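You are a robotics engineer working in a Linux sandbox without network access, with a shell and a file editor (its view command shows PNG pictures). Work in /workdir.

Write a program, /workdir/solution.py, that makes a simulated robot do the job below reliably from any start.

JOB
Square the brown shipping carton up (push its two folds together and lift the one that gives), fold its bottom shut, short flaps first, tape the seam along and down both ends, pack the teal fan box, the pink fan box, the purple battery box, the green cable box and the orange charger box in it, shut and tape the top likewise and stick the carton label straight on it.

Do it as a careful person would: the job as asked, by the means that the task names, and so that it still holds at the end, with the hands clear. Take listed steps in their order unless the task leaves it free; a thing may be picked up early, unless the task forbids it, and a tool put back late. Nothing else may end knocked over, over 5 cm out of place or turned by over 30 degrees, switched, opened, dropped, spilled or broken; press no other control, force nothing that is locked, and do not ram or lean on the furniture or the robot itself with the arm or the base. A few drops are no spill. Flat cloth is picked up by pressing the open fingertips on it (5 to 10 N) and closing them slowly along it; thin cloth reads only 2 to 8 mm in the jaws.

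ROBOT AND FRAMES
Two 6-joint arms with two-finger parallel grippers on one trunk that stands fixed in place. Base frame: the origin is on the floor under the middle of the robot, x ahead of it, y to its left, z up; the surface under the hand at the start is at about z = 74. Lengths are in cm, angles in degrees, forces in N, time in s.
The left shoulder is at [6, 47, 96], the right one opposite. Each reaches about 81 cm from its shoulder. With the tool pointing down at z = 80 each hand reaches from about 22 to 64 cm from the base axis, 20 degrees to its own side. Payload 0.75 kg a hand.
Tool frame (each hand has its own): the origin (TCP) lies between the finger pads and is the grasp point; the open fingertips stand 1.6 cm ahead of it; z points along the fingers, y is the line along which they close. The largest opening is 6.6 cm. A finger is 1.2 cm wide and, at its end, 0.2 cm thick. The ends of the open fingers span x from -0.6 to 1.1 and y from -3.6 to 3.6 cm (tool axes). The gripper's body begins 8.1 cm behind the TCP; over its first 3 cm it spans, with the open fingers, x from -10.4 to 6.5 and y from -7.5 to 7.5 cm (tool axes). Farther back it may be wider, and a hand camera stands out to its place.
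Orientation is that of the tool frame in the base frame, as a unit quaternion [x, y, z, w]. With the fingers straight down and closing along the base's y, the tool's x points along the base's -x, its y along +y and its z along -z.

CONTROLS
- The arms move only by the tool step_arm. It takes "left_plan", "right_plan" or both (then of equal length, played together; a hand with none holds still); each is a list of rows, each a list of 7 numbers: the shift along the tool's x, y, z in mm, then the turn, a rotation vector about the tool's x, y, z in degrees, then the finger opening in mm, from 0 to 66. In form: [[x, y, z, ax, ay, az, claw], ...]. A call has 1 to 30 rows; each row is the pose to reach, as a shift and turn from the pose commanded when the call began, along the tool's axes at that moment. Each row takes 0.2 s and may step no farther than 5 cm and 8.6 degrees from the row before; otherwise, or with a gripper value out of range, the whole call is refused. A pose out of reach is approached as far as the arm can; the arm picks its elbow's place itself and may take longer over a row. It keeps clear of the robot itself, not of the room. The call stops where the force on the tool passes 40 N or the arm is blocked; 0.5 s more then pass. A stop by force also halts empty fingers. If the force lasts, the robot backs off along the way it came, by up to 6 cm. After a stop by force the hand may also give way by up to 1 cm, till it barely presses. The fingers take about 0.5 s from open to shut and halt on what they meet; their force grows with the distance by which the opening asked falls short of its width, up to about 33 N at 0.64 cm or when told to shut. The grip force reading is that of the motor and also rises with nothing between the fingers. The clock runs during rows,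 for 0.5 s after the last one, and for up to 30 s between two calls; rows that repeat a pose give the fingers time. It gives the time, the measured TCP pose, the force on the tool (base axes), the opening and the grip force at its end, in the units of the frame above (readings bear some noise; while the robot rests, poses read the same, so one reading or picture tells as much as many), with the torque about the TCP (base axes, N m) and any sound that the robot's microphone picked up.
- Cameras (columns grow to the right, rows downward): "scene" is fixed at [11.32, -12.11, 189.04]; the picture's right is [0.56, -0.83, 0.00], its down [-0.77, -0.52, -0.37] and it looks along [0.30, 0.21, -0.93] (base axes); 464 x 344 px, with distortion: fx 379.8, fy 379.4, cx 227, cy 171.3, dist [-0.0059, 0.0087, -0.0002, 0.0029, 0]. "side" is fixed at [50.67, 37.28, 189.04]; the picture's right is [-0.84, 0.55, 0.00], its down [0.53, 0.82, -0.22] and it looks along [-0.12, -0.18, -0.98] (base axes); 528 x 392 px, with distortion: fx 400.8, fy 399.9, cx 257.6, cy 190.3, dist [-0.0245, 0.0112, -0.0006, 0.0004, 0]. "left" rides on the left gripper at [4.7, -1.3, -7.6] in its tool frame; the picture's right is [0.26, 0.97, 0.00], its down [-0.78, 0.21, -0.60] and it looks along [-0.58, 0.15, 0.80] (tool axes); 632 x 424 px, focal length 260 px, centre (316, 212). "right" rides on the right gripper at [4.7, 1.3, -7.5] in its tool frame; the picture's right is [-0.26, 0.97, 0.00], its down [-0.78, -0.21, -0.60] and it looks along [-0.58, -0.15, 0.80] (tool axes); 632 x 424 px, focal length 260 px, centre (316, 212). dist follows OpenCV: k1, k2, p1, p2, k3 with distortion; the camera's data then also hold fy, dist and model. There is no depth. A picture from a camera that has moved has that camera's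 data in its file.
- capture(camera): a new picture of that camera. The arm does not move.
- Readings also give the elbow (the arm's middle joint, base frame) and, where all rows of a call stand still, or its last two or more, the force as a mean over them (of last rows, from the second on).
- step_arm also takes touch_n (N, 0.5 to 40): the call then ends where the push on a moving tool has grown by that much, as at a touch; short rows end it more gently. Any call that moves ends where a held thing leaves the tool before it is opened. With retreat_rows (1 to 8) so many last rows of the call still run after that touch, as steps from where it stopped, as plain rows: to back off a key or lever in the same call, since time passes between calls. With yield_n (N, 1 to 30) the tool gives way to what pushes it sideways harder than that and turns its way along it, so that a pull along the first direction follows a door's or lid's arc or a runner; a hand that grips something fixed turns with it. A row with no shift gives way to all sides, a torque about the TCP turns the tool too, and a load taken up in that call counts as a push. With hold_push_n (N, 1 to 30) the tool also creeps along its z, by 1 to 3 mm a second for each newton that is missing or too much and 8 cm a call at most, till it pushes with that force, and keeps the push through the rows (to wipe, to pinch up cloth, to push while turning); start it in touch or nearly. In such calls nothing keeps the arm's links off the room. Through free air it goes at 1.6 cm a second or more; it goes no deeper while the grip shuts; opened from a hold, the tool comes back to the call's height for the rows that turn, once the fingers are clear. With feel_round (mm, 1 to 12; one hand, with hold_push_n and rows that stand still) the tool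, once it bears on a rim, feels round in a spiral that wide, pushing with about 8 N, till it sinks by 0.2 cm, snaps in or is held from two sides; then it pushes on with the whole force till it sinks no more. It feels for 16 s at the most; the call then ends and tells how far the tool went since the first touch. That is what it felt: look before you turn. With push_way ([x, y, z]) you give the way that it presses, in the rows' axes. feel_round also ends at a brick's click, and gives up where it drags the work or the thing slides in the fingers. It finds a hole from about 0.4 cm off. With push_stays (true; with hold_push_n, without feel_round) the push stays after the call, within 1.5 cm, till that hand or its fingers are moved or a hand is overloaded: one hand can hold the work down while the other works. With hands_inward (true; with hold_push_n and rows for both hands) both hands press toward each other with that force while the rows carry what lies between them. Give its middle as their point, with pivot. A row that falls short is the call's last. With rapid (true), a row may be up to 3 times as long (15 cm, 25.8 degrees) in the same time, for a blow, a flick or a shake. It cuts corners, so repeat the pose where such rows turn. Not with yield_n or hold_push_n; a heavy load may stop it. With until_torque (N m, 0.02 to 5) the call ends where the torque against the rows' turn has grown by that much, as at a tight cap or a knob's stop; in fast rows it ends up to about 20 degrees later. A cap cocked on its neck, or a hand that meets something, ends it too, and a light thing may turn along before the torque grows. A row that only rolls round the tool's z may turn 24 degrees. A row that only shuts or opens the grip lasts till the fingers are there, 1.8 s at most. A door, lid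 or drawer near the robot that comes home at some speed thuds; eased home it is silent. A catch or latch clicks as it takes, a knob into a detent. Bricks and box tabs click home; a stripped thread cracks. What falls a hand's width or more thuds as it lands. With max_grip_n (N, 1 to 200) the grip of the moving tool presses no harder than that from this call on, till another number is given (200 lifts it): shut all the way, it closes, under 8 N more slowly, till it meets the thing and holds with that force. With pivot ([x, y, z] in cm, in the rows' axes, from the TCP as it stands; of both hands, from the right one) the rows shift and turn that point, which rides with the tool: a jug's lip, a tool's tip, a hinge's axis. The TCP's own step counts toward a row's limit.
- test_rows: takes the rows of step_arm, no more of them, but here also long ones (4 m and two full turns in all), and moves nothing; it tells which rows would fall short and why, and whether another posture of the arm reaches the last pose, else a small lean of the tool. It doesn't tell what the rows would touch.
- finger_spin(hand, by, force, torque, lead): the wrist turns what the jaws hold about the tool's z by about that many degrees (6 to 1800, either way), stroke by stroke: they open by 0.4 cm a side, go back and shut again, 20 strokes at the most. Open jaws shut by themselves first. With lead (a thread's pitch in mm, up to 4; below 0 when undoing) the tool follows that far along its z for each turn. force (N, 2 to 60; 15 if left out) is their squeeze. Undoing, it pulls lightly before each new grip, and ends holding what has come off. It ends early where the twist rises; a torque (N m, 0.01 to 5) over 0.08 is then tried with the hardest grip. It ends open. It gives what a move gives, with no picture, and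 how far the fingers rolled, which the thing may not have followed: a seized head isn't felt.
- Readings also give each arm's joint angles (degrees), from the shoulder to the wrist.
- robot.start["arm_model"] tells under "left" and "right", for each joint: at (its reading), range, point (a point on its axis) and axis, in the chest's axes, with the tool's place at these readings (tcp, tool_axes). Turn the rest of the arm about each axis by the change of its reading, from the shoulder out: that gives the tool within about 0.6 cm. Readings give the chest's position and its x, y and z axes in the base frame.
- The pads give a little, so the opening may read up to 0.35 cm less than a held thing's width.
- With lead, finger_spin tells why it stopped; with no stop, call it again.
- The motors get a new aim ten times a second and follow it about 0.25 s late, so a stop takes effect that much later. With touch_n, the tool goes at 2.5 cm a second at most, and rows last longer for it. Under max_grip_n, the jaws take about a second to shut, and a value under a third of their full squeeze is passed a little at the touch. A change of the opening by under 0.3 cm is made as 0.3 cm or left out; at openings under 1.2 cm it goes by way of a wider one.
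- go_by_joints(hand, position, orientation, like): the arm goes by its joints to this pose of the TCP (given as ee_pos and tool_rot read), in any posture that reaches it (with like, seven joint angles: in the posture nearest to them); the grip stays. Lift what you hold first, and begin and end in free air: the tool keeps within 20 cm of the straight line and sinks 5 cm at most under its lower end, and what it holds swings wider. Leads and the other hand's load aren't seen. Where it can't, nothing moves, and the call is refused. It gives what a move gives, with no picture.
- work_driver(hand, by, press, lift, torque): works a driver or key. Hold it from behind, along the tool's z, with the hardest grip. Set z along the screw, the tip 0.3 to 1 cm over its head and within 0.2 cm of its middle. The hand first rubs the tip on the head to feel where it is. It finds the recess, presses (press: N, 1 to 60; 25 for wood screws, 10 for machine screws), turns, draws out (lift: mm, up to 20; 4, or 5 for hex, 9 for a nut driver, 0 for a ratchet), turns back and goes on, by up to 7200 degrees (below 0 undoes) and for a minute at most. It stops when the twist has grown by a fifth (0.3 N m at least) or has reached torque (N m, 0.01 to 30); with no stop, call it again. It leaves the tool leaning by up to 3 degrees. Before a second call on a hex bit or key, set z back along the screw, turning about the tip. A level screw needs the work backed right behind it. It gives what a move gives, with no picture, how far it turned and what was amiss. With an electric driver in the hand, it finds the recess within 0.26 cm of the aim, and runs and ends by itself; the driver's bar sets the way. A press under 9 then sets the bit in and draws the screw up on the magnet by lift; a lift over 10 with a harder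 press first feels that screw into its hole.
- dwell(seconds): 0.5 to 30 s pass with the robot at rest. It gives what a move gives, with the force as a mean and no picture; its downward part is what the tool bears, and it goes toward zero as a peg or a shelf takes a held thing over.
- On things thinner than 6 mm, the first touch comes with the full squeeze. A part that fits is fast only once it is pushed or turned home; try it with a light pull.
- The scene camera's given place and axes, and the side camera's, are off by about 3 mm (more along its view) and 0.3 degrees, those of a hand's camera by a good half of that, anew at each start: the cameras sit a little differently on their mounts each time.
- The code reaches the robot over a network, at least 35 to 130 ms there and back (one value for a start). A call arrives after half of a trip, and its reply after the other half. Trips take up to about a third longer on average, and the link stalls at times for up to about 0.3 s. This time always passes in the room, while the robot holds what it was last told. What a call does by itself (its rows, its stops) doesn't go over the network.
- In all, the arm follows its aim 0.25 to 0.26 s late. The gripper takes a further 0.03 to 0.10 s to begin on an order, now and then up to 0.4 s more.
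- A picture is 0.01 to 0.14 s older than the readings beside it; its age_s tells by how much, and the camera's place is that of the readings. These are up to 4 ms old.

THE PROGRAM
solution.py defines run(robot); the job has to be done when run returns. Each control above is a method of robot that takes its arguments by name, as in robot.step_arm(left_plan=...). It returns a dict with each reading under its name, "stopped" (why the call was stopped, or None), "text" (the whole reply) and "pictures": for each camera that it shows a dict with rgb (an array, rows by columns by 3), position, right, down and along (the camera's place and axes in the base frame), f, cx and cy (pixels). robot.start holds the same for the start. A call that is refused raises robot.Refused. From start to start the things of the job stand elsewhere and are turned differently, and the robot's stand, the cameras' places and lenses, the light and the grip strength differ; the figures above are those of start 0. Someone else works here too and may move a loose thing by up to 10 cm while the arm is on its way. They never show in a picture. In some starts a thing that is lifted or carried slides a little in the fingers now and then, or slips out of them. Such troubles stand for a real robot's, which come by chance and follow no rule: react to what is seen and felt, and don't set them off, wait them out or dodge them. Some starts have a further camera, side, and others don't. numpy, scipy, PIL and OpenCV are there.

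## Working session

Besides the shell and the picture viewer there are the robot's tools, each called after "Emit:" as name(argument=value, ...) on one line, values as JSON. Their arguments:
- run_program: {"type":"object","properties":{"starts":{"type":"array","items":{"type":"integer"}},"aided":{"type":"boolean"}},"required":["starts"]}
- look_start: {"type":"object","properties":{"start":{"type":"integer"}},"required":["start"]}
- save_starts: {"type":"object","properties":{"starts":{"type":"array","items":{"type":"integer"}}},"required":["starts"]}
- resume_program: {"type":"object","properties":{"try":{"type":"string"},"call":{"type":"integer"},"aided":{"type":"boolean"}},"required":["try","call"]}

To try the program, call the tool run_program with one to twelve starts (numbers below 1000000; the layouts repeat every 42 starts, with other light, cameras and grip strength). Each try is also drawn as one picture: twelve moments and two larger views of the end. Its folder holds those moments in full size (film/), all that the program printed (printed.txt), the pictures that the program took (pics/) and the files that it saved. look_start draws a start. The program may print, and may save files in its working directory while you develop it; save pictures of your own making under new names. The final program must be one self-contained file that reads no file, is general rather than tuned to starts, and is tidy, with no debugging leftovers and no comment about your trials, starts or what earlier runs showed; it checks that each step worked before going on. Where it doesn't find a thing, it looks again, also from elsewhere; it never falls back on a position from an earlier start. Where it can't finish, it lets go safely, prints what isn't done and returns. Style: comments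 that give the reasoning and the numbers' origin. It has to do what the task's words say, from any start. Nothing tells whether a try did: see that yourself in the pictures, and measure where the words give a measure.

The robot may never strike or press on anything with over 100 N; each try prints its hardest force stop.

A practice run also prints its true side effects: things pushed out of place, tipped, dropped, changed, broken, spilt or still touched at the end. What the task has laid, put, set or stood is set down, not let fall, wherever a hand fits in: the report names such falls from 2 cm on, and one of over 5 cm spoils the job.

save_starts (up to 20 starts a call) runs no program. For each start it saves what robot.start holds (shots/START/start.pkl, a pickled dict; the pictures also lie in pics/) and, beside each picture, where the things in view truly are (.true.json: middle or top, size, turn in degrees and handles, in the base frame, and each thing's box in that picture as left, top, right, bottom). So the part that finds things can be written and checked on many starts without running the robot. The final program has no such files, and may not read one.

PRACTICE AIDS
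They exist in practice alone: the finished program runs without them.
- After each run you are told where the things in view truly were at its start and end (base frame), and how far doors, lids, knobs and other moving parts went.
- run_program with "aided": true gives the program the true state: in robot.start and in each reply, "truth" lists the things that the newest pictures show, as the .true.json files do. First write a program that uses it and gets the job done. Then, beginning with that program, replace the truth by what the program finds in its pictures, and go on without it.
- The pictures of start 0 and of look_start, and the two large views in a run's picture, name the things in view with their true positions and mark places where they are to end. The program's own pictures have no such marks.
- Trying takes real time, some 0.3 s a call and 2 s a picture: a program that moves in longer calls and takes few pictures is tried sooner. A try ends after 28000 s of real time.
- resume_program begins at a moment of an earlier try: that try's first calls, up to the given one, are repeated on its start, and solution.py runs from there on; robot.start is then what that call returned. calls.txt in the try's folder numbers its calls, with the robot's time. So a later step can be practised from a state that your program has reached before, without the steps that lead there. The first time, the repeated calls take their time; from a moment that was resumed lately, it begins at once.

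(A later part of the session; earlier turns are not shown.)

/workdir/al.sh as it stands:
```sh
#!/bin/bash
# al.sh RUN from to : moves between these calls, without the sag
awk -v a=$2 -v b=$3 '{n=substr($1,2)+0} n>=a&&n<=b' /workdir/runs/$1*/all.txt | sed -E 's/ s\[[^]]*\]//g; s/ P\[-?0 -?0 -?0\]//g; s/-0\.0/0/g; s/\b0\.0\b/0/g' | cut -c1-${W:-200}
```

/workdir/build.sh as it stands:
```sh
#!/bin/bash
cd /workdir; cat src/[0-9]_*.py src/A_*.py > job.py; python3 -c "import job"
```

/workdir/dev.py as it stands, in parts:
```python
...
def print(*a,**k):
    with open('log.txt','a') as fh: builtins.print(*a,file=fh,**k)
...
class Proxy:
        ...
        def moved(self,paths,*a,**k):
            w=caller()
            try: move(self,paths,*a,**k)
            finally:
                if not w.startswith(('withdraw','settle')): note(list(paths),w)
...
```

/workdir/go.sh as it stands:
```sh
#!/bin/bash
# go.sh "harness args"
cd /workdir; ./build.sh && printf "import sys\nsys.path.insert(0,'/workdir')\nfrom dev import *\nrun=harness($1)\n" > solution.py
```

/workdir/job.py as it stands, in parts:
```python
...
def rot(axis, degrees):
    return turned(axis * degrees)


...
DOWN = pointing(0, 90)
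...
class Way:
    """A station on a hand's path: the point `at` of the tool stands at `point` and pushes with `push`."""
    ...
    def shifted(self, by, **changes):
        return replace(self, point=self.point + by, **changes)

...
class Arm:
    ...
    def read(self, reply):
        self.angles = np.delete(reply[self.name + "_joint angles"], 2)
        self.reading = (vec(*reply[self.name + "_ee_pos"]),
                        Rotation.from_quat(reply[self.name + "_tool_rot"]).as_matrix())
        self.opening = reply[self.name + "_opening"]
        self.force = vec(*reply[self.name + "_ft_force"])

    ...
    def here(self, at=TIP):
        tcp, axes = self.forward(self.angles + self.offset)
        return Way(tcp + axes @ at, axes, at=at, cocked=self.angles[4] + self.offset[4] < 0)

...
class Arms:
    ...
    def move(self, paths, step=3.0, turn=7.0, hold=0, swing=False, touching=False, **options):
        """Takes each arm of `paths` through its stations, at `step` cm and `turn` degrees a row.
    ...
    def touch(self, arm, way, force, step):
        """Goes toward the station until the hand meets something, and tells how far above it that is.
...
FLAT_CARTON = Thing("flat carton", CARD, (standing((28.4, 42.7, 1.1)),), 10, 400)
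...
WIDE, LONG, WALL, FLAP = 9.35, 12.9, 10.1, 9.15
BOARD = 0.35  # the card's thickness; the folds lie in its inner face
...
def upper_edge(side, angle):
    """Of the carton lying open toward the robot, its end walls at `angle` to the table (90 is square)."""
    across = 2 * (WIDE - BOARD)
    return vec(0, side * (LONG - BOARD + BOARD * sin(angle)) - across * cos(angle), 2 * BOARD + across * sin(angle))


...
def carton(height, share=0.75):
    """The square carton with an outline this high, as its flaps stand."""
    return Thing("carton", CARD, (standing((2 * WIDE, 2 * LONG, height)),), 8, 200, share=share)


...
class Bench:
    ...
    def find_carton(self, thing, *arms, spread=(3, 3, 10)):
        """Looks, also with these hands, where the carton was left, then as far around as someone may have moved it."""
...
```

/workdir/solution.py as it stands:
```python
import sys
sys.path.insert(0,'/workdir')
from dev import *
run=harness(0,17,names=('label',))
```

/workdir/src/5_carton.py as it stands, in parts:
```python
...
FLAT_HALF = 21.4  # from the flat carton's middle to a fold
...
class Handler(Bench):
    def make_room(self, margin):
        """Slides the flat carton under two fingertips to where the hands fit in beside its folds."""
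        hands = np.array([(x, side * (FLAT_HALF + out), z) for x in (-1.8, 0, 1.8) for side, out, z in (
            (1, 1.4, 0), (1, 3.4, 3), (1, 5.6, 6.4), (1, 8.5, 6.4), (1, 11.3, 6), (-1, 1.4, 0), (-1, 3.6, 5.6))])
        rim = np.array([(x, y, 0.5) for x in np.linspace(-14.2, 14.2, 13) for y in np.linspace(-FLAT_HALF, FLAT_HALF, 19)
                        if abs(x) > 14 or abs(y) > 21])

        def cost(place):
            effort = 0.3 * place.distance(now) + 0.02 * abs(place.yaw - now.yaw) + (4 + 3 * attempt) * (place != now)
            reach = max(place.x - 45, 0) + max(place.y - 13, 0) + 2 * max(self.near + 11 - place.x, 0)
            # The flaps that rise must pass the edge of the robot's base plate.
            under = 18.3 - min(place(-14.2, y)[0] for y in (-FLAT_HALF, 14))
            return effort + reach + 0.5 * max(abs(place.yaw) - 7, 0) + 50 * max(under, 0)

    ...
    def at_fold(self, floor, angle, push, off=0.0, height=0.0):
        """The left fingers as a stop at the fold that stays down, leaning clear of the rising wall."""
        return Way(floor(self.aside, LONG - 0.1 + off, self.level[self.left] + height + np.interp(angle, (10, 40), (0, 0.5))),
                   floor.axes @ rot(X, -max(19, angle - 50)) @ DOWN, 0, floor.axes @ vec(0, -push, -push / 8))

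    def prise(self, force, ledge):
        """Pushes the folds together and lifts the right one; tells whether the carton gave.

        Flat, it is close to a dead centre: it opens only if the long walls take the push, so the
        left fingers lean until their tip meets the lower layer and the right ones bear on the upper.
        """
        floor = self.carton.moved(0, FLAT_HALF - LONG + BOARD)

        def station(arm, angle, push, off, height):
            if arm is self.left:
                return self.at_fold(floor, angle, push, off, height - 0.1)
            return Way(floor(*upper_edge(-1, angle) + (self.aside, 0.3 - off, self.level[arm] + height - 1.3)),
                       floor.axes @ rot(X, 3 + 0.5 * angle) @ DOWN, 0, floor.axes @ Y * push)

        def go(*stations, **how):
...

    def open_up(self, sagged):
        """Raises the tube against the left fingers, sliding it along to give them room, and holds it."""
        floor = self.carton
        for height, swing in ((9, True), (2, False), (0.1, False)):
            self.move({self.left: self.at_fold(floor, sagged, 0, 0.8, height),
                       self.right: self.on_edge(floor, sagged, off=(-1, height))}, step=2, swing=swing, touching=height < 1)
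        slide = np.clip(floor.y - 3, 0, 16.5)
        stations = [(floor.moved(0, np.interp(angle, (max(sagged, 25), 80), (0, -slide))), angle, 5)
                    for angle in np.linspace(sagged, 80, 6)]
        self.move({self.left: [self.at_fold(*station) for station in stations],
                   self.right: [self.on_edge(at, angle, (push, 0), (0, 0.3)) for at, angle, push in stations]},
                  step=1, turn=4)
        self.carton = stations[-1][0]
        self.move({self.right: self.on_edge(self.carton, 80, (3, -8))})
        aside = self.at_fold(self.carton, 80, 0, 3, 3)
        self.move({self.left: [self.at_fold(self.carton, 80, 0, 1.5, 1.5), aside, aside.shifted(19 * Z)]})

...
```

```bash
cd /workdir; for s in 13 0 17; do echo "--- $s"; grep -v "changed by as much\|^approach\|^apart\|^level\|^tube\|^headstand\|^creased\|^corner\|^grip" runs/138_start$s/log.txt | cut -c1-260; done
```

```text
--- 13
== 0 finding the things: call 26 t=33 cpu=4 carton 32.6 12.0 5 | carton[59.6 -34.6 81.5]-96/0 lw2 rw2
roomiest [33.6 10.1  1.2] 0 4.7
roomiest [33.4 10.1  1.7] 0 7.2
roomiest [33.4 10.5  2.1] 0 7.9
roomiest [33.5  9.3  2. ] 0 4.3
roomiest [33.5  9.6  2.1] 0 4.0
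== 1 squaring the carton: call 104 t=171 cpu=9 carton 33.9 3.6 1 | C[34.2 3.8 74.2]-88/0 carton[59.6 -34.6 81.5]-96/0
== 2 standing it bottom up: call 117 t=194 cpu=1 carton 33.7 4.1 0 | C[24.5 4.5 88.1]-89/90 carton[59.6 -34.6 81.5]-96/0 fbf-1 lbf1 rbf-1
== 3 folding the bottom shut: call 136 t=241 cpu=1 carton 33.8 3.9 0 | C[25.1 4.4 88.1]-85/90 carton[59.6 -34.6 81.5]-96/0
taped 0.0 [0 0 0 0 1 0 0 0 0 0 1 0 1 0 1 2 0 2 0 1 0 1 1 1]
aim [ 1.7  0.6 -0.1  0.4] [ 3.5  3.6 -2.1]
aim [-0.1  0.6 -0.1  0.5] [-5.3 -4.1 -7.3]
   ! 155 {'heard': 'rip, rip'}
   ! 156 {'heard': 'rip, rip'}
   ! 159 {'heard': 'rip'}
   ! 162 {'heard': 'snap'}
strip ['rip, rip', 'rip, rip', 'rip', 'snap']
taped 18.8 [34 34 34 33 33 32 31 31 32 31 31 31 31 31 31 34 30 43 38 38 38 37 37 37]
== 4 taping the bottom to one end: call 176 t=302 cpu=1 carton 34.4 5.4 4 | C[25.1 4.5 88.1]-86/90 carton[59.6 -34.6 81.5]-96/0
== 5 turning the carton round: call 208 t=342 cpu=1 carton 31.8 3.9 -2 | C[40.9 4.1 88.1]88/90 carton[59.6 -34.6 81.5]-96/0
taped 7.2 [66 66 66 67 59 36 32 32 30  7  0  0  0  0  0  2  0  2  0  0  0  0  1  1]
aim [0.8 0.6 0.3 0.3] [ 2.   4.1 -2.7]
   ! 226 {'heard': 'rip'}
   ! 227 {'heard': 'rip, rip, rip'}
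   ! 230 {'heard': 'rip'}
   ! 233 {'heard': 'snap'}
strip ['rip', 'rip, rip, rip', 'rip', 'snap']
taped 18.8 [70 70 69 69 68 68 52 33 32 31 31 31 31 31 31 35 31 44 39 38 38 38 38 38]
== 6 taping the bottom to the other end: call 247 t=404 cpu=1 carton 31.5 4.3 -3 | C[40.7 4.1 88.1]87/90 carton[59.6 -34.6 81.5]-96/0
side {'up': np.float32(0.74991375), 'far': np.float32(0.36470684), 'down': np.float32(0.37799564)}
side {'up': np.float32(0.36358178), 'far': np.float32(0.73323655), 'down': np.float32(0.37245947)}
side {'up': np.float32(0.3813954), 'far': np.float32(0.37203494), 'down': np.float32(0.7458184)}
== 7 turning it upright: call 278 t=449 cpu=1 carton 38.1 3.6 2 | C[28.7 3.9 79.2]92/90 btf-1 carton[59.6 -34.6 81.5]-96/0 ftf1
== 8 packing the teal box: call 302 t=480 cpu=0 carton 38.1 3.7 1 | C[28.8 3.9 79.3]92/90 btf-1 carton[59.6 -34.6 81.5]-96/0 ftf1
== 9 packing the pink box: call 323 t=513 cpu=0 carton 38.2 3.7 1 | C[28.7 3.9 79.2]92/90 btf-1 carton[59.6 -34.6 81.5]-96/0
== 10 packing the purple box: call 344 t=542 cpu=0 carton 38.1 3.7 1 | C[28.7 3.9 79.3]92/90 btf-1 carton[59.6 -34.6 81.5]-96/0
== 11 packing the green box: call 364 t=570 cpu=0 carton 38.1 3.7 1 | C[28.7 3.9 79.3]92/90 btf-1 carton[59.6 -34.6 81.5]-96/0
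== 12 packing the orange box: call 384 t=597 cpu=0 carton 38.1 3.6 1 | C[28.6 3.9 79.3]92/90 btf-1 carton[59.6 -34.6 81.5]-96/0
== 13 folding the top shut: call 411 t=654 cpu=1 carton 37.9 3.5 1 | C[28.9 4.2 79.2]93/90 btf90 carton[59.6 -34.6 81.5]-96/0 ftf90 ltf90 rtf90
taped 0.0 [ 0  0  0  0  0  0  0  0  0  0  0  0  0  0  0  5  5  2  0 -1  0  0 20 36]
aim [ 1.4  0.6 -0.1  0.5] [ 4.1  3.7 -3.6]
aim [-0.1  0.6 -0.1  0.5] [-4.2 -3.2 -5.7]
   ! 432 {'heard': 'rip, rip'}
   ! 433 {'heard': 'rip, rip'}
   ! 436 {'heard': 'rip'}
   ! 437 {'heard': 'snap, rip'}
   ! 439 {'heard': 'snap'}
strip ['rip, rip', 'rip, rip', 'rip', 'snap, rip', 'snap']
taped 18.8 [33 33 33 32 32 32 32 31 31 32 31 31 31 31 31 31 27 37 37 36 36 36 37 36]
== 14 taping the top to one end: call 453 t=715 cpu=1 carton 38.3 4.1 2 | C[28.9 4.2 79.2]93/90 btf90 carton[59.6 -34.6 81.5]-96/0 ftf90 ltf90 rtf90
   ! 470 {'stopped in row 8 (left hand)': 'the arm was blocked (hand on something outside); the command'} [('48.5 11.7 83.8', '-7 4 0'), ('30.0 1.0 83.4', '-5 -7 1')]
FAILED in 15 call 474 Trouble('the arm was stopped: stopped in row 8 (left hand): the arm was blocked (hand on s C[32.7 -0.4 79.2]134/90 btf90 carton[59.6 -34.6 81.5]-96/0 ftf90 ltf90 rtf90 ['<lambda>:1917', 'turn_round:1291', 'twist_to:1278', 'go:1272', 'move
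While turning the carton round, the arm was stopped: stopped in row 8 (left hand): the arm was blocked (hand on something outside); the commanded pose is now the measured one.
   ! 488 {'stopped in row 8 (left hand)': 'the arm was blocked (hand on something outside); the command'} [('47.6 10.7 83.6', '-6 4 -0'), ('29.2 0.1 83.6', '-3 -5 1')]
FAILED in 15 call 492 Trouble('the arm was stopped: stopped in row 8 (left hand): the arm was blocked (hand on s C[31.7 -1.1 79.2]134/90 btf90 carton[59.6 -34.6 81.5]-96/0 ftf90 ltf90 rtf90 ['<lambda>:1917', 'turn_round:1291', 'twist_to:1278', 'go:1272', 'move
While turning the carton round, the arm was stopped: stopped in row 8 (left hand): the arm was blocked (hand on something outside); the commanded pose is now the measured one.
FAILED in 15 call 565 Trouble('the carton does not turn') C[40.9 4.5 79.2]-84/90 btf90 carton[59.6 -34.6 81.5]-96/0 ftf90 label[62.2 -34.9 77.7]-96/0 ltf90 rtf90 ['<lambda>:1917', 'turn_round:1292']
While turning the carton round, the carton does not turn.
GAVE UP
--- 0
== 0 finding the things: call 26 t=34 cpu=4 carton 40.3 8.5 -3 | C[40.9 17.8 74.2]-93/0 bw178 carton[45.5 -39.3 81.5]-68/0 lw2 rw2
roomiest [40.3  8.5 -2.7] 0 20.0
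roomiest [40.3  8.5 -2.7] 0 34.0
roomiest [35.5 22.3 -5.2] -3 16.1
roomiest [34.9 22.3 -6.5] -3 16.7
roomiest [35.8 22.6 -4.4] -3 19.8
   ! 93 {'stopped in row 4 (left hand)': 'the force on the tool passed its limit at 40 N (the readings'} [('34.7 45.5 82.1', '1 0 4'), ('30.7 0.3 81.2', '1 -0 -3')]
FAILED in 1 call 97 Trouble('the arm was stopped: stopped in row 4 (left hand): the force on the tool passed i bw178 carton[45.5 -39.3 81.5]-68/0 lw2 ['square:1127', 'open_flat:1117', 'prise:1045', 'go:1037', 'move:318']
While squaring the carton, the arm was stopped: stopped in row 4 (left hand): the force on the tool passed its limit at 40 N (the readings are from after the stop); the commanded pose is now the measured one.
roomiest [35.8 22.2 -5.4] -3 9.2
   ! 110 {'stopped in row 4 (left hand)': 'the force on the tool passed its limit at 40 N (the readings'} [('34.7 45.6 82.1', '-2 -1 -0'), ('30.6 0.3 81.1', '0 1 -2')]
FAILED in 1 call 114 Trouble('the arm was stopped: stopped in row 4 (left hand): the force on the tool passed i bw178 carton[45.5 -39.3 81.5]-68/0 lw2 ['square:1127', 'open_flat:1117', 'prise:1045', 'go:1037', 'move:318']
While squaring the carton, the arm was stopped: stopped in row 4 (left hand): the force on the tool passed its limit at 40 N (the readings are from after the stop); the commanded pose is now the measured one.
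roomiest [35.8 22.2 -5.3] -3 9.2
   ! 127 {'stopped in row 4 (left hand)': 'the force on the tool passed its limit at 48 N (the readings'} [('34.8 45.8 82.1', '-2 0 5'), ('30.6 0.4 80.5', '-0 0 -3')]
FAILED in 1 call 131 Trouble('the arm was stopped: stopped in row 4 (left hand): the force on the tool passed i bw178 carton[45.5 -39.3 81.5]-68/0 lw2 ['square:1127', 'open_flat:1117', 'prise:1045', 'go:1037', 'move:318']
While squaring the carton, the arm was stopped: stopped in row 4 (left hand): the force on the tool passed its limit at 48 N (the readings are from after the stop); the commanded pose is now the measured one.
GAVE UP
--- 17
== 0 finding the things: call 26 t=33 cpu=4 carton 35.5 3.1 -3 | C[36.2 12.0 74.2]-94/0 bw178 carton[58.7 -40.3 81.5]-97/0 lw2 rw2
roomiest [35.5  3.1 -3. ] -1.5 0.0
roomiest [35.6  5.  -0. ] 0 4.4
roomiest [35.7  5.1  0.8] 0 0.0
== 1 squaring the carton: call 87 t=146 cpu=6 carton 36.0 3.5 1 | C[36.4 3.2 74.2]-89/0 carton[58.7 -40.3 81.5]-97/0
== 2 standing it bottom up: call 100 t=168 cpu=1 carton 33.8 4.0 -1 | C[25.0 4.0 88.1]-91/90 bbf-1 carton[58.7 -40.3 81.5]-97/0
== 3 folding the bottom shut: call 119 t=216 cpu=1 carton 33.8 4.2 -1 | C[25.8 4.4 88.1]-88/90 carton[58.7 -40.3 81.5]-97/0
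taped 0.0 [-1  0  0 -1  1 -1 -1  0 -1 -1 -1  0  0  0  0  4  3  2  4  2  2  1  0  0]
aim [-1.4  0.7  0.1  0.4] [ 4.5  4.7 -2.1]
aim [0.  0.7 0.1 0.4] [ 6.2  5.6 -0.8]
   ! 139 {'heard': 'rip, rip'}
   ! 140 {'heard': 'rip, rip'}
   ! 143 {'heard': 'rip'}
   ! 146 {'heard': 'snap'}
strip ['rip, rip', 'rip, rip', 'rip', 'snap']
taped 17.0 [35 35 33 33 32 31 31 31 30 31 31 31 31 31 32 35 34 38 39 34 35 12  2  1]
aim [-0.8  0.7  0.2  0.5] [-5.2 -4.7 -8.2]
aim [0.2 0.6 0.2 0.5] [ 6.7  4.7 -0.6]
   ! 178 {'heard': 'rip, rip'}
   ! 179 {'heard': 'rip, rip'}
   ! 182 {'heard': 'rip'}
   ! 183 {'heard': 'rip'}
   ! 185 {'heard': 'snap'}
strip ['rip, rip', 'rip, rip', 'rip', 'rip', 'snap']
taped 18.8 [30 31 31 31 32 30 32 31 30 31 31 31 31 31 32 36 31 38 35 35 33 32 33 29]
== 4 taping the bottom to one end: call 199 t=339 cpu=2 carton 34.7 4.8 3 | C[25.9 4.4 88.1]-88/90 carton[58.7 -40.3 81.5]-97/0 ftf-1
== 5 turning the carton round: call 231 t=379 cpu=1 carton 31.5 4.0 1 | C[41.1 3.8 88.1]90/90 carton[58.7 -40.3 81.5]-97/0
taped 4.2 [68 68 68 69 49 10  1  0  0  0  1  1  0  0  0 17  4  3  1  1  1  1  0  1]
aim [-0.4  0.6  0.1  0.2] [-3.4 -5.4 -7.7]
   ! 249 {'heard': 'rip, rip'}
   ! 250 {'heard': 'rip, rip, rip'}
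   ! 253 {'heard': 'rip'}
   ! 256 {'heard': 'snap'}
strip ['rip, rip', 'rip, rip, rip', 'rip', 'snap']
taped 17.0 [69 48 33 35 32 32 31 32 30 30 31 31 30 31 32 34 31 36 35 34 33 17  0  0]
aim [-0.3  0.6  0.   0.2] [ 1.6  1.4 -4.7]
   ! 286 {'heard': 'rip, rip'}
   ! 287 {'heard': 'rip, rip, rip'}
   ! 290 {'heard': 'rip'}
   ! 293 {'heard': 'snap'}
strip ['rip, rip', 'rip, rip, rip', 'rip', 'snap']
taped 18.8 [70 69 67 33 34 32 31 32 32 31 31 31 31 31 31 36 30 35 35 34 34 33 33 31]
== 6 taping the bottom to the other end: call 307 t=504 cpu=2 carton 31.8 4.1 0 | C[41.3 3.8 88.1]90/90 carton[58.7 -40.3 81.5]-97/0
side {'up': np.float32(0.82499814), 'far': np.float32(0.49721447), 'down': np.float32(0.41286418)}
side {'up': np.float32(0.49009836), 'far': np.float32(0.82619494), 'down': np.float32(0.43897927)}
side {'up': np.float32(0.48790318), 'far': np.float32(0.50342727), 'down': np.float32(0.819885)}
== 7 turning it upright: call 338 t=551 cpu=1 carton 38.2 4.3 -0 | C[29.4 4.0 79.2]89/90 btf-1 carton[58.7 -40.3 81.5]-97/0 ftf1 rtf1
== 8 packing the teal box: call 358 t=580 cpu=0 carton 38.2 4.3 -0 | C[29.4 4.0 79.2]89/90 btf-1 carton[58.7 -40.3 81.5]-97/0 ftf1 rtf1
   ! 369 {'stopped in row 6 (left hand)': 'the held thing left the tool; the commanded pose is now the '} [('52.1 47.5 87.8', '0 -0 1'), ('28.4 -20.6 108.9', '1 0 1')]
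retry the arm was stopped: stopped in row 6 (left hand): the held thing left the tool; the commanded pose is now the measured one
== 9 packing the pink box: call 387 t=621 cpu=0 carton 38.2 4.4 -0 | C[29.4 4.0 79.2]89/90 btf-1 carton[58.7 -40.3 81.5]-97/0 ftf1 rtf1
== 10 packing the purple box: call 407 t=646 cpu=0 carton 38.2 4.3 -0 | C[29.4 4.0 79.2]89/90 btf-1 carton[58.7 -40.3 81.5]-97/0 ftf1 rtf1
== 11 packing the green box: call 426 t=674 cpu=0 carton 38.2 4.3 0 | C[29.4 4.0 79.2]89/90 btf-1 carton[58.7 -40.3 81.5]-97/0 ftf1 rtf1
   ! 437 {'stopped in row 6 (left hand)': 'the held thing left the tool; the commanded pose is now the '} [('39.9 45.6 87.7', '-1 0 -0'), ('28.4 -20.6 108.9', '-1 1 0')]
retry the arm was stopped: stopped in row 6 (left hand): the held thing left the tool; the commanded pose is now the measured one
== 12 packing the orange box: call 457 t=717 cpu=1 carton 38.2 4.4 -0 | C[29.4 4.0 79.2]89/90 btf-1 carton[58.7 -40.3 81.5]-97/0 ftf1 rtf1
== 13 folding the top shut: call 484 t=776 cpu=1 carton 38.1 4.2 -1 | C[29.4 4.0 79.2]89/90 btf90 carton[58.7 -40.3 81.5]-97/0 ftf90 ltf90 rtf90
taped 0.0 [ 0  0 -1  0  1  0  0  0  1  1  1  1  1  0  2  3  0  0  0  0  0  1 23 32]
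   ! 493 {'stopped in row 8 (right hand)': 'the held thing left the tool; the commanded pose is now the '} [('38.4 12.7 85.7', '-0 0 5'), ('44.1 -28.6 88.0', '-1 -1 -1')]
While taping, the arm was stopped: stopped in row 8 (right hand): the held thing left the tool; the commanded pose is now the measured one.
taped 0.0 [-1  0  0  0  1 -1 -1  0  0 -1  0 -1  0  1  2  1 -1  1  0  0  0  1 25 32]
aim [-1.4  0.7  0.1  0.4] [-4.3 -3.5 -5.3]
aim [0.1 0.7 0.1 0.4] [ 7.1  5.6 -2.8]
   ! 516 {'heard': 'rip, rip'}
   ! 517 {'heard': 'rip, rip'}
   ! 520 {'heard': 'rip'}
   ! 521 {'heard': 'rip, snap, rip'}
   ! 523 {'heard': 'snap'}
strip ['rip, rip', 'rip, rip', 'rip', 'rip, snap, rip', 'snap']
taped 18.8 [32 32 31 31 32 31 32 32 31 31 30 31 30 30 30 32 27 33 33 32 32 32 32 32]
== 14 taping the top to one end: call 538 t=852 cpu=2 carton 38.3 4.4 0 | C[29.4 4.0 79.2]89/90 btf90 carton[58.7 -40.3 81.5]-97/0 ftf90 ltf90 rtf90
   ! 555 {'stopped in row 8 (left hand)': 'the arm was blocked (hand on something outside); the command'} [('49.7 11.0 82.9', '-3 2 0'), ('31.5 0.9 83.0', '-4 -6 1')]
FAILED in 15 call 559 Trouble('the arm was stopped: stopped in row 8 (left hand): the arm was blocked (hand on s C[33.9 -0.2 79.2]130/90 btf90 carton[58.7 -40.3 81.5]-97/0 ftf90 ltf90 rtf90 ['<lambda>:1917', 'turn_round:1291', 'twist_to:1278', 'go:1272', 'move
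While turning the carton round, the arm was stopped: stopped in row 8 (left hand): the arm was blocked (hand on something outside); the commanded pose is now the measured one.
   ! 573 {'stopped in row 8 (left hand)': 'the arm was blocked (hand on something outside); the command'} [('49.2 9.7 83.8', '-2 2 -0'), ('30.8 0.1 82.9', '-4 -8 0')]
FAILED in 15 call 577 Trouble('the arm was stopped: stopped in row 8 (left hand): the arm was blocked (hand on s C[33.0 -0.7 79.2]129/90 btf90 carton[58.7 -40.3 81.5]-97/0 ftf90 ltf90 rtf90 ['<lambda>:1917', 'turn_round:1291', 'twist_to:1278', 'go:1272', 'move
While turning the carton round, the arm was stopped: stopped in row 8 (left hand): the arm was blocked (hand on something outside); the commanded pose is now the measured one.
   ! 591 {'stopped in row 8 (left hand)': 'the arm was blocked (hand on something outside); the command'} [('48.1 9.0 83.0', '-6 4 0'), ('29.6 -0.5 83.2', '-4 -6 1')]
FAILED in 15 call 595 Trouble('the arm was stopped: stopped in row 8 (left hand): the arm was blocked (hand on s C[32.0 -1.6 79.2]130/90 btf90 carton[58.7 -40.3 81.5]-97/0 ftf90 ltf90 rtf90 ['<lambda>:1917', 'turn_round:1291', 'twist_to:1278', 'go:1272', 'move
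While turning the carton round, the arm was stopped: stopped in row 8 (left hand): the arm was blocked (hand on something outside); the commanded pose is now the measured one.
GAVE UP
```

```bash
cd /workdir; for s in 13 17 0; do echo "--- $s"; grep "^apart\|^level\|^roomiest" runs/138_start$s/log.txt | tr '\n' ';' | cut -c1-700; echo; done; ./al.sh 138_start13 33 100 | grep "go:\|prise" | cut -c1-200;  ./al.sh 138_start17 27 80 | grep "go:\|prise" | cut -c1-200; ./al.sh 138_start0 27 70 | grep "go:\|prise" | cut -c1-200
```

```text
--- 13
roomiest [33.6 10.1  1.2] 0 4.7;roomiest [33.4 10.1  1.7] 0 7.2;roomiest [33.4 10.5  2.1] 0 7.9;level [-0.1  0.2];apart 35.41642791489716;roomiest [33.5  9.3  2. ] 0 4.3;roomiest [33.5  9.6  2.1] 0 4.0;level [-0.2 -0.2];apart 42.97445137960613;apart 39.71658958420868;

--- 17
roomiest [35.5  3.1 -3. ] -1.5 0.0;level [-0.  0.];apart 35.52485132104695;roomiest [35.6  5.  -0. ] 0 4.4;roomiest [35.7  5.1  0.8] 0 0.0;level [-0.   0.1];apart 43.12550428782898;apart 39.999739825390485;

--- 0
roomiest [40.3  8.5 -2.7] 0 20.0;level [0.2 0.7];roomiest [40.3  8.5 -2.7] 0 34.0;level [ 0.1 -0.2];apart 35.9797635076671;roomiest [35.5 22.3 -5.2] -3 16.1;roomiest [34.9 22.3 -6.5] -3 16.7;roomiest [35.8 22.6 -4.4] -3 19.8;roomiest [35.8 22.2 -5.4] -3 9.2;roomiest [35.8 22.2 -5.3] -3 9.2;

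#47 go:1037 L p[32.8 33.0 85.8] e[0.2 -0.1 -0.1] F[1 0 2] o0.00 R p[34.3 -11.9 85.8] e[0 -0.1 -0.2] F[-2 -3 0] o0.00
#48 go:1037 L p[32.9 33.2 75.9] e[0.2 0 0] F[1 -1 2] o0.00 R p[34.3 -11.7 75.8] e[0.1 0.1 -0.2] F[0 1 2] o0.00
#53 prise:1050 L p[32.8 33.0 74.4] e[0.2 -0.2 0.4] F[1 -0 -3] o0.00
#55 prise:1050 R p[34.4 -11.5 75.4] e[0.2 0.4 0.8] F[2 2 -4] o0.00
#56 prise:1054 L p[32.9 31.9 74.8] e[0.2 -0.3 0.4] P[0 -1 -0] F[-2 2 1] o0.00 R p[34.4 -10.0 75.6] e[0.2 0.8 1.5] P[-0 1 0] F[-3 -4 0] o0.00
#57 go:1037 L p[32.5 29.3 74.9] e[-0.2 -2.9 1.1] P[1 -22 -3] F[-2 1 -1] o0.00 R p[32.0 -6.0 78.5] e[-2.2 4.8 2.3] P[-1 22 0] F[4 5 -2] o0.00
#58 go:1037 L p[32.8 33.1 86.1] e[0.1 -0.1 0.3] F[-0 -1 -2] o0.00 R p[34.3 -11.7 87.1] e[0.1 0.1 0.9] F[1 1 -4] o0.00
#72 go:1037 L p[32.8 32.1 85.8] e[0.1 -0.2 -0.1] F[0 -1 1] o0.00 R p[34.3 -12.6 86.0] e[-0.1 0.1 -0.1] F[-2 -4 -0] o0.00
#73 go:1037 L p[33.0 32.4 76.0] e[0.3 0.1 0.1] F[2 0 2] o0.00 R p[34.5 -12.7 76.1] e[0.2 0.1 0] F[-0 0 1] o0.00
#79 prise:1050 L p[32.7 32.3 74.1] e[0 0 0.1] F[4 -1 -3] o0.00
#82 prise:1050 R p[34.5 -12.6 74.1] e[0.1 0.2 0] F[2 2 -3] o0.00
#83 prise:1054 L p[32.5 31.5 74.3] e[-0.3 0.2 -0.1] P[0 -1 -0] F[-4 3 2] o0.00 R p[34.6 -11.7 73.9] e[0.3 0 0.3] P[-0 1 0] F[-3 -7 1] o0.00
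#84 go:1037 L p[32.9 31.4 74.1] e[0.1 0.2 0.4] P[1 -26 -3] F[-3 29 1] o0.00 R p[35.2 -11.4 75.7] e[0.9 0.2 0] P[-1 26 0] F[6 -23 -2] o0.00
#85 go:1037 L p[32.5 31.4 74.1] e[-0.2 0.1 -0.1] P[0 -6 -1] F[2 3 -5] o0.00 R p[34.5 -6.4 86.3] e[0.4 0.3 0.4] P[-0 6 0] F[3 -1 -2] o0.00
#86 go:1037 L p[32.5 32.4 73.8] e[-0.1 -0.2 0] F[2 -3 5] o0.00 R p[34.7 -12.1 78.2] e[0.4 0.4 0.4] F[1 0 2] o0.00
#87 prise:1062 R p[34.5 -12.4 84.8] e[0.2 0.1 -0.1] F[0 -0 -3] o0.00
#31 go:1037 L p[35.1 25.7 85.8] e[0 -0.1 -0.1] F[-0 -0 2] o0.00 R p[33.1 -19.1 85.8] e[0.3 0.1 -0.2] F[1 1 2] o0.00
#32 go:1037 L p[35.5 25.8 75.7] e[0.3 0 -0.2] F[2 -0 2] o0.00 R p[32.8 -19.1 76.1] e[0 0 0.1] F[1 1 2] o0.00
#37 prise:1050 L p[35.0 25.7 74.5] e[-0.2 -0.1 0.3] F[0 -0 -3] o0.00
#40 prise:1050 R p[33.1 -19.1 74.8] e[0.3 0.1 0.4] F[-2 0 -3] o0.00
#41 prise:1054 L p[35.1 24.7 75.0] e[-0.1 -0.1 0.5] P[-0 -1 -0] F[-2 1 2] o0.00 R p[33.2 -18.0 74.7] e[0.3 0.2 0.8] P[0 1 0] F[-2 -3 2] o0.00
#42 go:1037 L p[33.7 21.3 75.2] e[-1.4 -3.5 1.4] P[-1 -22 -3] F[0 1 -1] o0.00 R p[32.3 -14.2 77.8] e[-0.5 3.9 1.8] P[1 22 0] F[3 4 -4] o0.00
#43 go:1037 L p[35.1 25.8 86.4] e[-0.1 0 0.5] F[0 -0 -3] o0.00 R p[33.0 -19.1 86.2] e[0.3 0.1 0.2] F[-1 -0 -3] o0.00
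#57 go:1037 L p[35.3 27.9 86.0] e[-0.1 0.2 0.1] F[-0 0 1] o0.00 R p[35.7 -18.0 86.3] e[-0.3 -0.8 0.2] F[-3 -3 0] o0.00
#58 go:1037 L p[35.2 27.6 75.8] e[-0.2 -0.2 -0.1] F[0 -1 2] o0.00 R p[36.0 -17.1 76.2] e[0 0.2 0.2] F[1 0 3] o0.00
#62 prise:1050 L p[35.4 27.7 74.0] e[0 0 -0.2] F[3 -1 -3] o0.00
#65 prise:1050 R p[36.3 -17.2 74.1] e[0.3 0 -0.3] F[3 3 -3] o0.00
#66 prise:1054 L p[35.2 26.9 74.2] e[-0.2 0.1 -0.3] P[0 -1 -0] F[-2 3 1] o0.00 R p[36.3 -16.6 74.0] e[0.3 -0.3 0.1] P[-0 1 0] F[-5 -8 5] o0.00
#67 go:1037 L p[35.8 27.1 74.0] e[0.4 0.3 0.1] P[0 -26 -3] F[-3 30 -1] o0.00 R p[37.0 -16.0 75.9] e[1.0 0.1 -0.1] P[-0 26 0] F[5 -25 -1] o0.00
#68 go:1037 L p[35.3 27.0 74.0] e[-0.1 0.2 -0.4] P[0 -6 -1] F[3 2 -5] o0.00 R p[36.2 -11.2 86.1] e[0.3 0.1 -0.1] P[-0 6 0] F[0 -3 -2] o0.00
#69 go:1037 L p[35.4 27.9 74.0] e[0.1 -0.2 0] F[4 -4 -2] o0.00 R p[36.3 -16.9 78.3] e[0.3 0.2 0.2] F[1 0 2] o0.00
#70 prise:1062 R p[36.1 -17.3 84.6] e[0.1 -0.3 -0.5] F[1 1 -3] o0.00
#31 go:1037 L p[41.3 31.2 85.5] e[0 0.1 -0.4] F[-4 1 1] o0.00 R p[39.2 -13.9 85.7] e[-0.1 0 -0.3] F[-3 -4 0] o0.00
#32 go:1037 L p[41.5 30.4 76.4] e[0.2 -0.7 0.5] F[-2 -2 10] o0.00 R p[39.3 -13.6 76.1] e[0 0.2 0] F[0 1 2] o0.00
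#38 prise:1050 L p[42.0 31.1 74.7] e[0.6 0 0.3] F[4 0 -3] o0.00
#41 prise:1050 R p[39.2 -13.9 75.1] e[-0.1 0 0.2] F[1 1 -4] o0.00
#42 go:1037 L p[41.6 31.2 86.5] e[0.2 0 0.4] F[1 -0 -3] o0.00 R p[39.7 -13.9 87.0] e[0.4 0 0.3] F[0 -0 -3] o0.00
#48 go:1037 L p[41.5 31.2 85.8] e[0.1 0 -0.1] F[-2 1 2] o0.00 R p[39.1 -14.1 86.2] e[-0.2 -0.2 0.1] F[-3 -4 1] o0.00
#49 go:1037 L p[41.5 31.2 75.9] e[0.1 0 0] F[1 0 2] o0.00 R p[39.5 -13.8 76.3] e[0.2 0.1 0.3] F[1 1 2] o0.00
#53 prise:1050 L p[41.2 31.2 74.3] e[-0.2 0 -0.1] F[2 -0 -1] o0.00
#59 prise:1050 R p[39.0 -13.6 74.0] e[-0.3 0.2 -0.1] F[-0 0 -3] o0.00
#60 prise:1054 L p[41.2 30.1 74.4] e[-0.1 -0.1 -0.3] P[-0 -1 -0] F[-2 1 1] o0.00 R p[39.1 -13.1 73.7] e[-0.2 -0.2 0] P[0 1 0] F[-5 -6 5] o0.00
#61 go:1037 L p[40.1 26.4 74.9] e[-1.2 -3.8 0.8] P[-1 -26 -3] F[-5 12 18] o0.00 R p[37.3 -9.5 75.5] e[-2.1 3.3 -0.1] P[1 26 0] F[6 -4 -7] o0.00
#62 go:1037 L p[41.1 31.2 85.7] e[-0.3 0.1 -0.4] F[0 -0 -3] o0.00 R p[39.0 -14.1 85.1] e[-0.3 -0.3 -0.7] F[0 0 -4] o0.00
```

View /workdir/runs/138_start13/fail474.png

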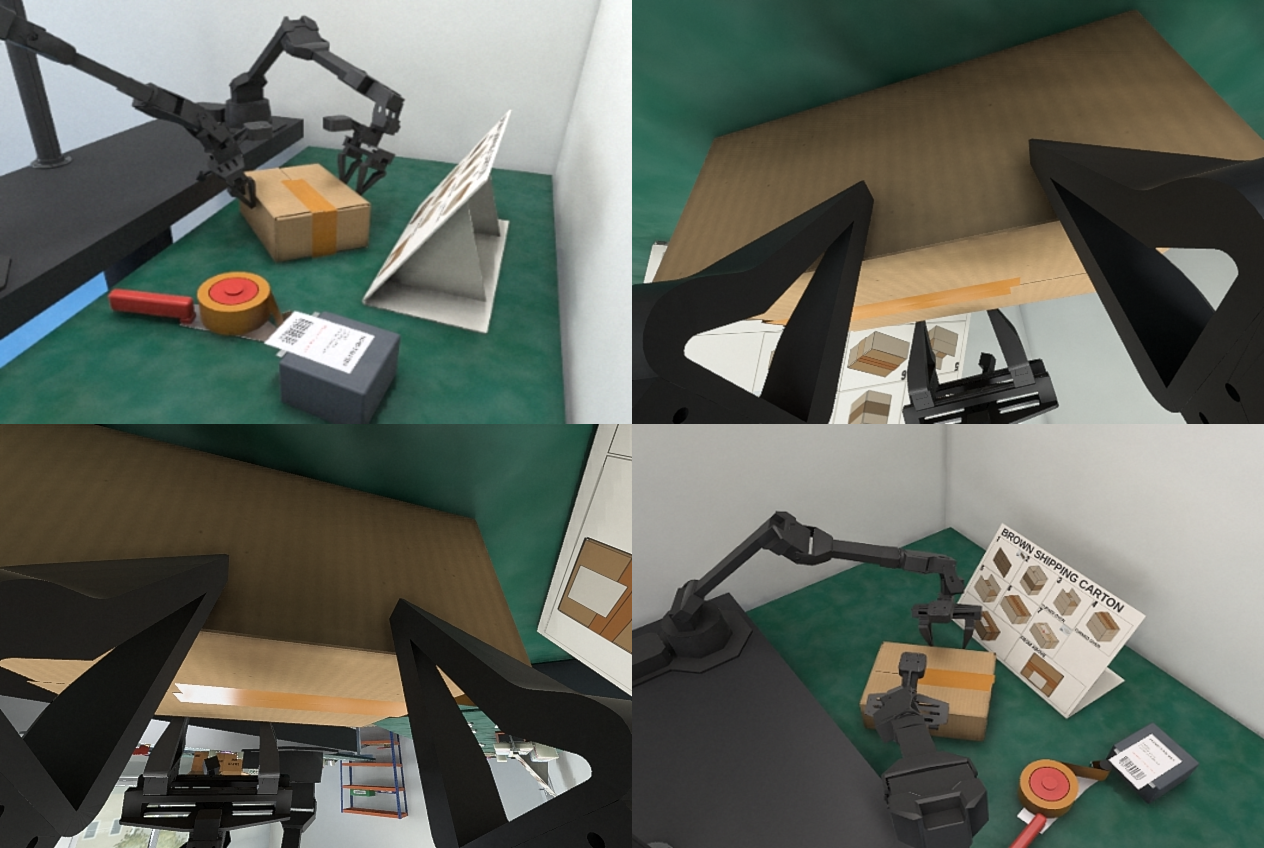

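```bash
cd /workdir; grep -n "" runs/138_start13/log.txt | sed -n 4,16p | cut -c1-50,100-220;  grep "^#\(4[7-9]\|5[0-7]\) " runs/138_start13/all.txt | cut -c1-260; echo; sed -n 2,9p runs/138_start17/log.txt | cut -c1-50,100-220;  grep "^#\(3[2-9]\|4[0-1]\) " runs/138_start17/all.txt | cut -c1-260
```

```text
4:roomiest [33.4 10.5  2.1] 0 7.9
5:   ! 51 {'stopped in row 13 (left hand)': 'the f the c'} [('31.8 33.6 75.6', '-2 2 7'), ('34.1 -11.3 77.8', '-0 -0 -0')]
6:   ! 52 {'stopped in row 5 (left hand)': 'the fothe c'} [('32.2 33.3 75.6', '-3 2 6'), ('34.1 -11.3 77.8', '-0 -1 -1')]
7:level [-0.1  0.2]
8:apart 35.41642791489716
9:roomiest [33.5  9.3  2. ] 0 4.3
10:roomiest [33.5  9.6  2.1] 0 4.0
11:   ! 77 {'stopped in row 13 (left hand)': 'the ; the c'} [('31.9 32.5 75.6', '-2 -1 3'), ('34.1 -12.3 77.8', '1 0 0')]
12:   ! 78 {'stopped in row 3 (left hand)': 'the f the c'} [('31.9 32.5 75.6', '1 1 5'), ('34.1 -12.3 77.8', '0 1 0')]
13:   ! 80 {'stopped in row 15 (right hand)': 'thed; the c'} [('31.8 32.7 75.8', '0 -0 0'), ('34.4 -12.0 75.5', '-1 -1 2')]
14:   ! 81 {'stopped in row 4 (right hand)': 'the ; the c'} [('31.8 32.7 75.8', '-0 0 0'), ('34.6 -11.8 75.5', '-2 -3 -1')]
15:level [-0.2 -0.2]
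16:apart 42.97445137960613
#47 go:1037 L p[32.8 33.0 85.8] e[0.2 -0.1 -0.1] P[0 0 0] F[1 0 2] o0.00 s[-0.0 0.7 0.4 0.0 -0.2 -0.2] R p[34.3 -11.9 85.8] e[0.0 -0.1 -0.2] P[0 0 0] F[-2 -3 0] o0.00 s[0.2 0.8 0.6 -0.1 -0.2 0.2]
#48 go:1037 L p[32.9 33.2 75.9] e[0.2 -0.0 -0.0] P[0 0 0] F[1 -1 2] o0.00 s[-0.1 0.9 0.0 -0.3 -0.2 0.0] R p[34.3 -11.7 75.8] e[0.1 0.1 -0.2] P[0 0 0] F[0 1 2] o0.00 s[0.2 1.1 0.4 -0.2 -0.4 0.3]
#51 touch:327 L p[32.6 33.2 73.9] e[0.0 0.0 0.0] P[0 0 0] F[-2 2 7] o0.00 s[-0.1 1.0 0.1 0.4 -0.3 -0.5]
#52 touch:327 L p[33.1 33.0 73.9] e[0.0 0.0 0.0] P[0 0 0] F[-3 2 6] o0.00 s[-0.1 1.0 0.1 0.4 -0.3 -0.5]
#53 prise:1050 L p[32.8 33.0 74.4] e[0.2 -0.2 0.4] P[0 0 0] F[1 -0 -3] o0.00 s[-0.1 1.0 0.1 0.4 -0.3 -0.5]
#54 touch:327 R p[34.5 -11.5 74.2] e[0.3 0.3 1.2] P[0 0 0] F[-1 -3 2] o0.00 s[0.0 1.6 0.2 -0.1 -0.2 0.2]
#55 prise:1050 R p[34.4 -11.5 75.4] e[0.2 0.4 0.8] P[0 0 0] F[2 2 -4] o0.00 s[0.0 1.6 0.2 -0.1 -0.2 0.2]
#56 prise:1054 L p[32.9 31.9 74.8] e[0.2 -0.3 0.4] P[0 -1 -0] F[-2 2 1] o0.00 s[-0.1 1.0 0.1 0.4 -0.3 -0.5] R p[34.4 -10.0 75.6] e[0.2 0.8 1.5] P[-0 1 0] F[-3 -4 0] o0.00 s[0.0 1.6 0.2 -0.1 -0.2 0.2]
#57 go:1037 L p[32.5 29.3 74.9] e[-0.2 -2.9 1.1] P[1 -22 -3] F[-2 1 -1] o0.00 s[-0.1 1.0 0.1 0.4 -0.3 -0.5] R p[32.0 -6.0 78.5] e[-2.2 4.8 2.3] P[-1 22 0] F[4 5 -2] o0.00 s[0.0 1.6 0.2 -0.1 -0.2 0.2]

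roomiest [35.5  3.1 -3. ] -1.5 0.0
   ! 35 {'stopped in row 13 (left hand)': 'the forhe c'} [('35.3 25.9 75.3', '0 -1 2'), ('32.7 -19.6 77.6', '2 0 -0')]
   ! 36 {'stopped in row 6 (left hand)': 'the force c'} [('35.2 25.9 75.3', '-1 -1 2'), ('32.7 -19.6 77.6', '1 1 -0')]
   ! 38 {'stopped in row 15 (right hand)': 'the fothe c'} [('35.0 26.0 75.9', '-1 0 0'), ('33.3 -19.3 75.6', '-0 0 3')]
   ! 39 {'stopped in row 6 (right hand)': 'the forhe c'} [('35.0 26.0 75.9', '-0 0 -1'), ('33.4 -19.3 75.6', '0 -1 1')]
level [-0.  0.]
apart 35.52485132104695
roomiest [35.6  5.  -0. ] 0 4.4
#32 go:1037 L p[35.5 25.8 75.7] e[0.3 0.0 -0.2] P[0 0 0] F[2 -0 2] o0.00 s[-0.1 1.2 -0.3 -0.4 -0.1 0.5] R p[32.8 -19.1 76.1] e[0.0 0.0 0.1] P[0 0 0] F[1 1 2] o0.00 s[-0.0 0.8 0.0 -0.1 0.1 -0.1]
#35 touch:327 L p[35.3 25.6 74.0] e[0.0 0.0 0.0] P[0 0 0] F[0 -1 2] o0.00 s[-0.1 1.4 -0.4 -0.3 0.1 0.0]
#36 touch:327 L p[35.2 25.5 74.0] e[0.0 0.0 0.0] P[0 0 0] F[-1 -1 2] o0.00 s[-0.1 1.4 -0.4 -0.3 0.1 0.0]
#37 prise:1050 L p[35.0 25.7 74.5] e[-0.2 -0.1 0.3] P[0 0 0] F[0 -0 -3] o0.00 s[-0.1 1.4 -0.4 -0.3 0.1 0.0]
#38 touch:327 R p[33.2 -18.8 74.0] e[0.0 0.0 0.0] P[0 0 0] F[-0 0 3] o0.00 s[0.1 1.1 -0.0 -0.1 0.4 -0.0]
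#39 touch:327 R p[33.4 -18.8 74.0] e[0.0 0.0 0.0] P[0 0 0] F[0 -1 1] o0.00 s[0.1 1.1 -0.0 -0.1 0.4 -0.0]
#40 prise:1050 R p[33.1 -19.1 74.8] e[0.3 0.1 0.4] P[0 0 0] F[-2 0 -3] o0.00 s[0.1 1.1 -0.0 -0.1 0.4 -0.0]
#41 prise:1054 L p[35.1 24.7 75.0] e[-0.1 -0.1 0.5] P[-0 -1 -0] F[-2 1 2] o0.00 s[-0.1 1.4 -0.4 -0.3 0.1 0.0] R p[33.2 -18.0 74.7] e[0.3 0.2 0.8] P[0 1 0] F[-2 -3 2] o0.00 s[0.1 1.1 -0.0 -0.1 0.4 -0.0]
```

```bash
cd /workdir; python3 - <<'E'
import re
s=open('src/5_carton.py').read()
a=s.index("        floor = self.carton.moved(0, FLAT_HALF - LONG + BOARD)")
b=s.index("    def open_up(self")
s=s[:a]+'''        # A leaning fingertip digs in if it slides on the table, so the carton is pushed the last bit up to it.
        gap = 0.7
        floor = self.carton.moved(0, FLAT_HALF - LONG + BOARD + gap)

        def station(arm, angle, push, off=0.0, height=0.0, down=0.0):
            if arm is self.left:
                way = self.at_fold(floor, angle, push, off, height)
            else:
                way = Way(floor(*upper_edge(-1, angle) + (self.aside, 0.3 - off, self.level[arm] + height - 1.3)),
                          floor.axes @ rot(X, 3 + 0.5 * angle) @ DOWN, 0, floor.axes @ Y * push)
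            return replace(way, push=way.push - down * Z)

        def go(*stations, **how):
            self.move({arm: [station(arm, *numbers) for numbers in stations] for arm in self.both}, **how)

        def apart(distance):
            print('apart', np.linalg.norm(self.left.here().point - self.right.here().point))
            return abs(np.linalg.norm(self.left.here().point - self.right.here().point) - distance) < 1.3

        self.level, beside = dict.fromkeys(self.both, 0.0), {self.left: 0, self.right: gap + 1}
        for height in (12, 2.5):
            self.move({arm: station(arm, 2, 0, off, height) for arm, off in beside.items()}, swing=height > 3)
        for arm, off in beside.items():
            self.level[arm] = self.arms.touch(arm, station(arm, 2, 0, off, -2), 6, step=0.25) - 2
            self.move({arm: station(arm, 2, 0, off, 0, 4)})
        print('level', np.round(list(self.level.values()), 2))
        if max(self.level.values()) < ledge:  # else a hand has come down on something
            self.move({self.right: station(self.right, 2, 6, 0, 0, 4)}, step=0.4, hold=1)
            go((2, 10, 0, 0, 4), hold=1)
        if max(self.level.values()) < ledge and apart(2 * FLAT_HALF):
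            go((2, force, 0, 0, 2), (8, force), step=0.5, hold=2)
            if apart(2 * FLAT_HALF):
                go((12, 18), (17, 14), (25, 10), (45, 6), step=0.8)
                # Opened to 45 degrees, the folds are 2.8 cm closer than those of a carton lifted flat.
                if apart(2 * FLAT_HALF - 2.8):
                    go((62, 5), (45, 2), (30, 0), (15, 0, 1.3), step=1.5, touching=True)
                    self.move({self.right: self.right.way.shifted(7 * Z)})
                    self.carton = floor
                    return True
                go((25, 6), (2, 6), step=1.5)
        self.move({arm: [station(arm, 2, 0, off + 0.3, height) for height in (0.5, 12)] for arm, off in beside.items()},
                  step=1.5)
        return False

'''+s[b:]
s=s.replace("""                        if abs(x) > 14 or abs(y) > 21])""","""                        if abs(x) > 14 or abs(y) > 21 or abs(y) > 11 and abs(x) < 1])""")
s=s.replace("self.at_fold(floor, angle, push, off, height - 0.1)","self.at_fold(floor, angle, push, off, height)")
open('src/5_carton.py','w').write(s)
E
cat > exp1.py <<'E'
from dev import *
import dev
def custom(J,P):
    J.find_carton(FLAT_CARTON,*J.both); J.make_room(0.8); print(J.prise(22,0.35))
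E
./go.sh "1,1,ckpt='138_start13',log=(1,),custom=__import__('exp1').custom"
```

```text
(no output)
```

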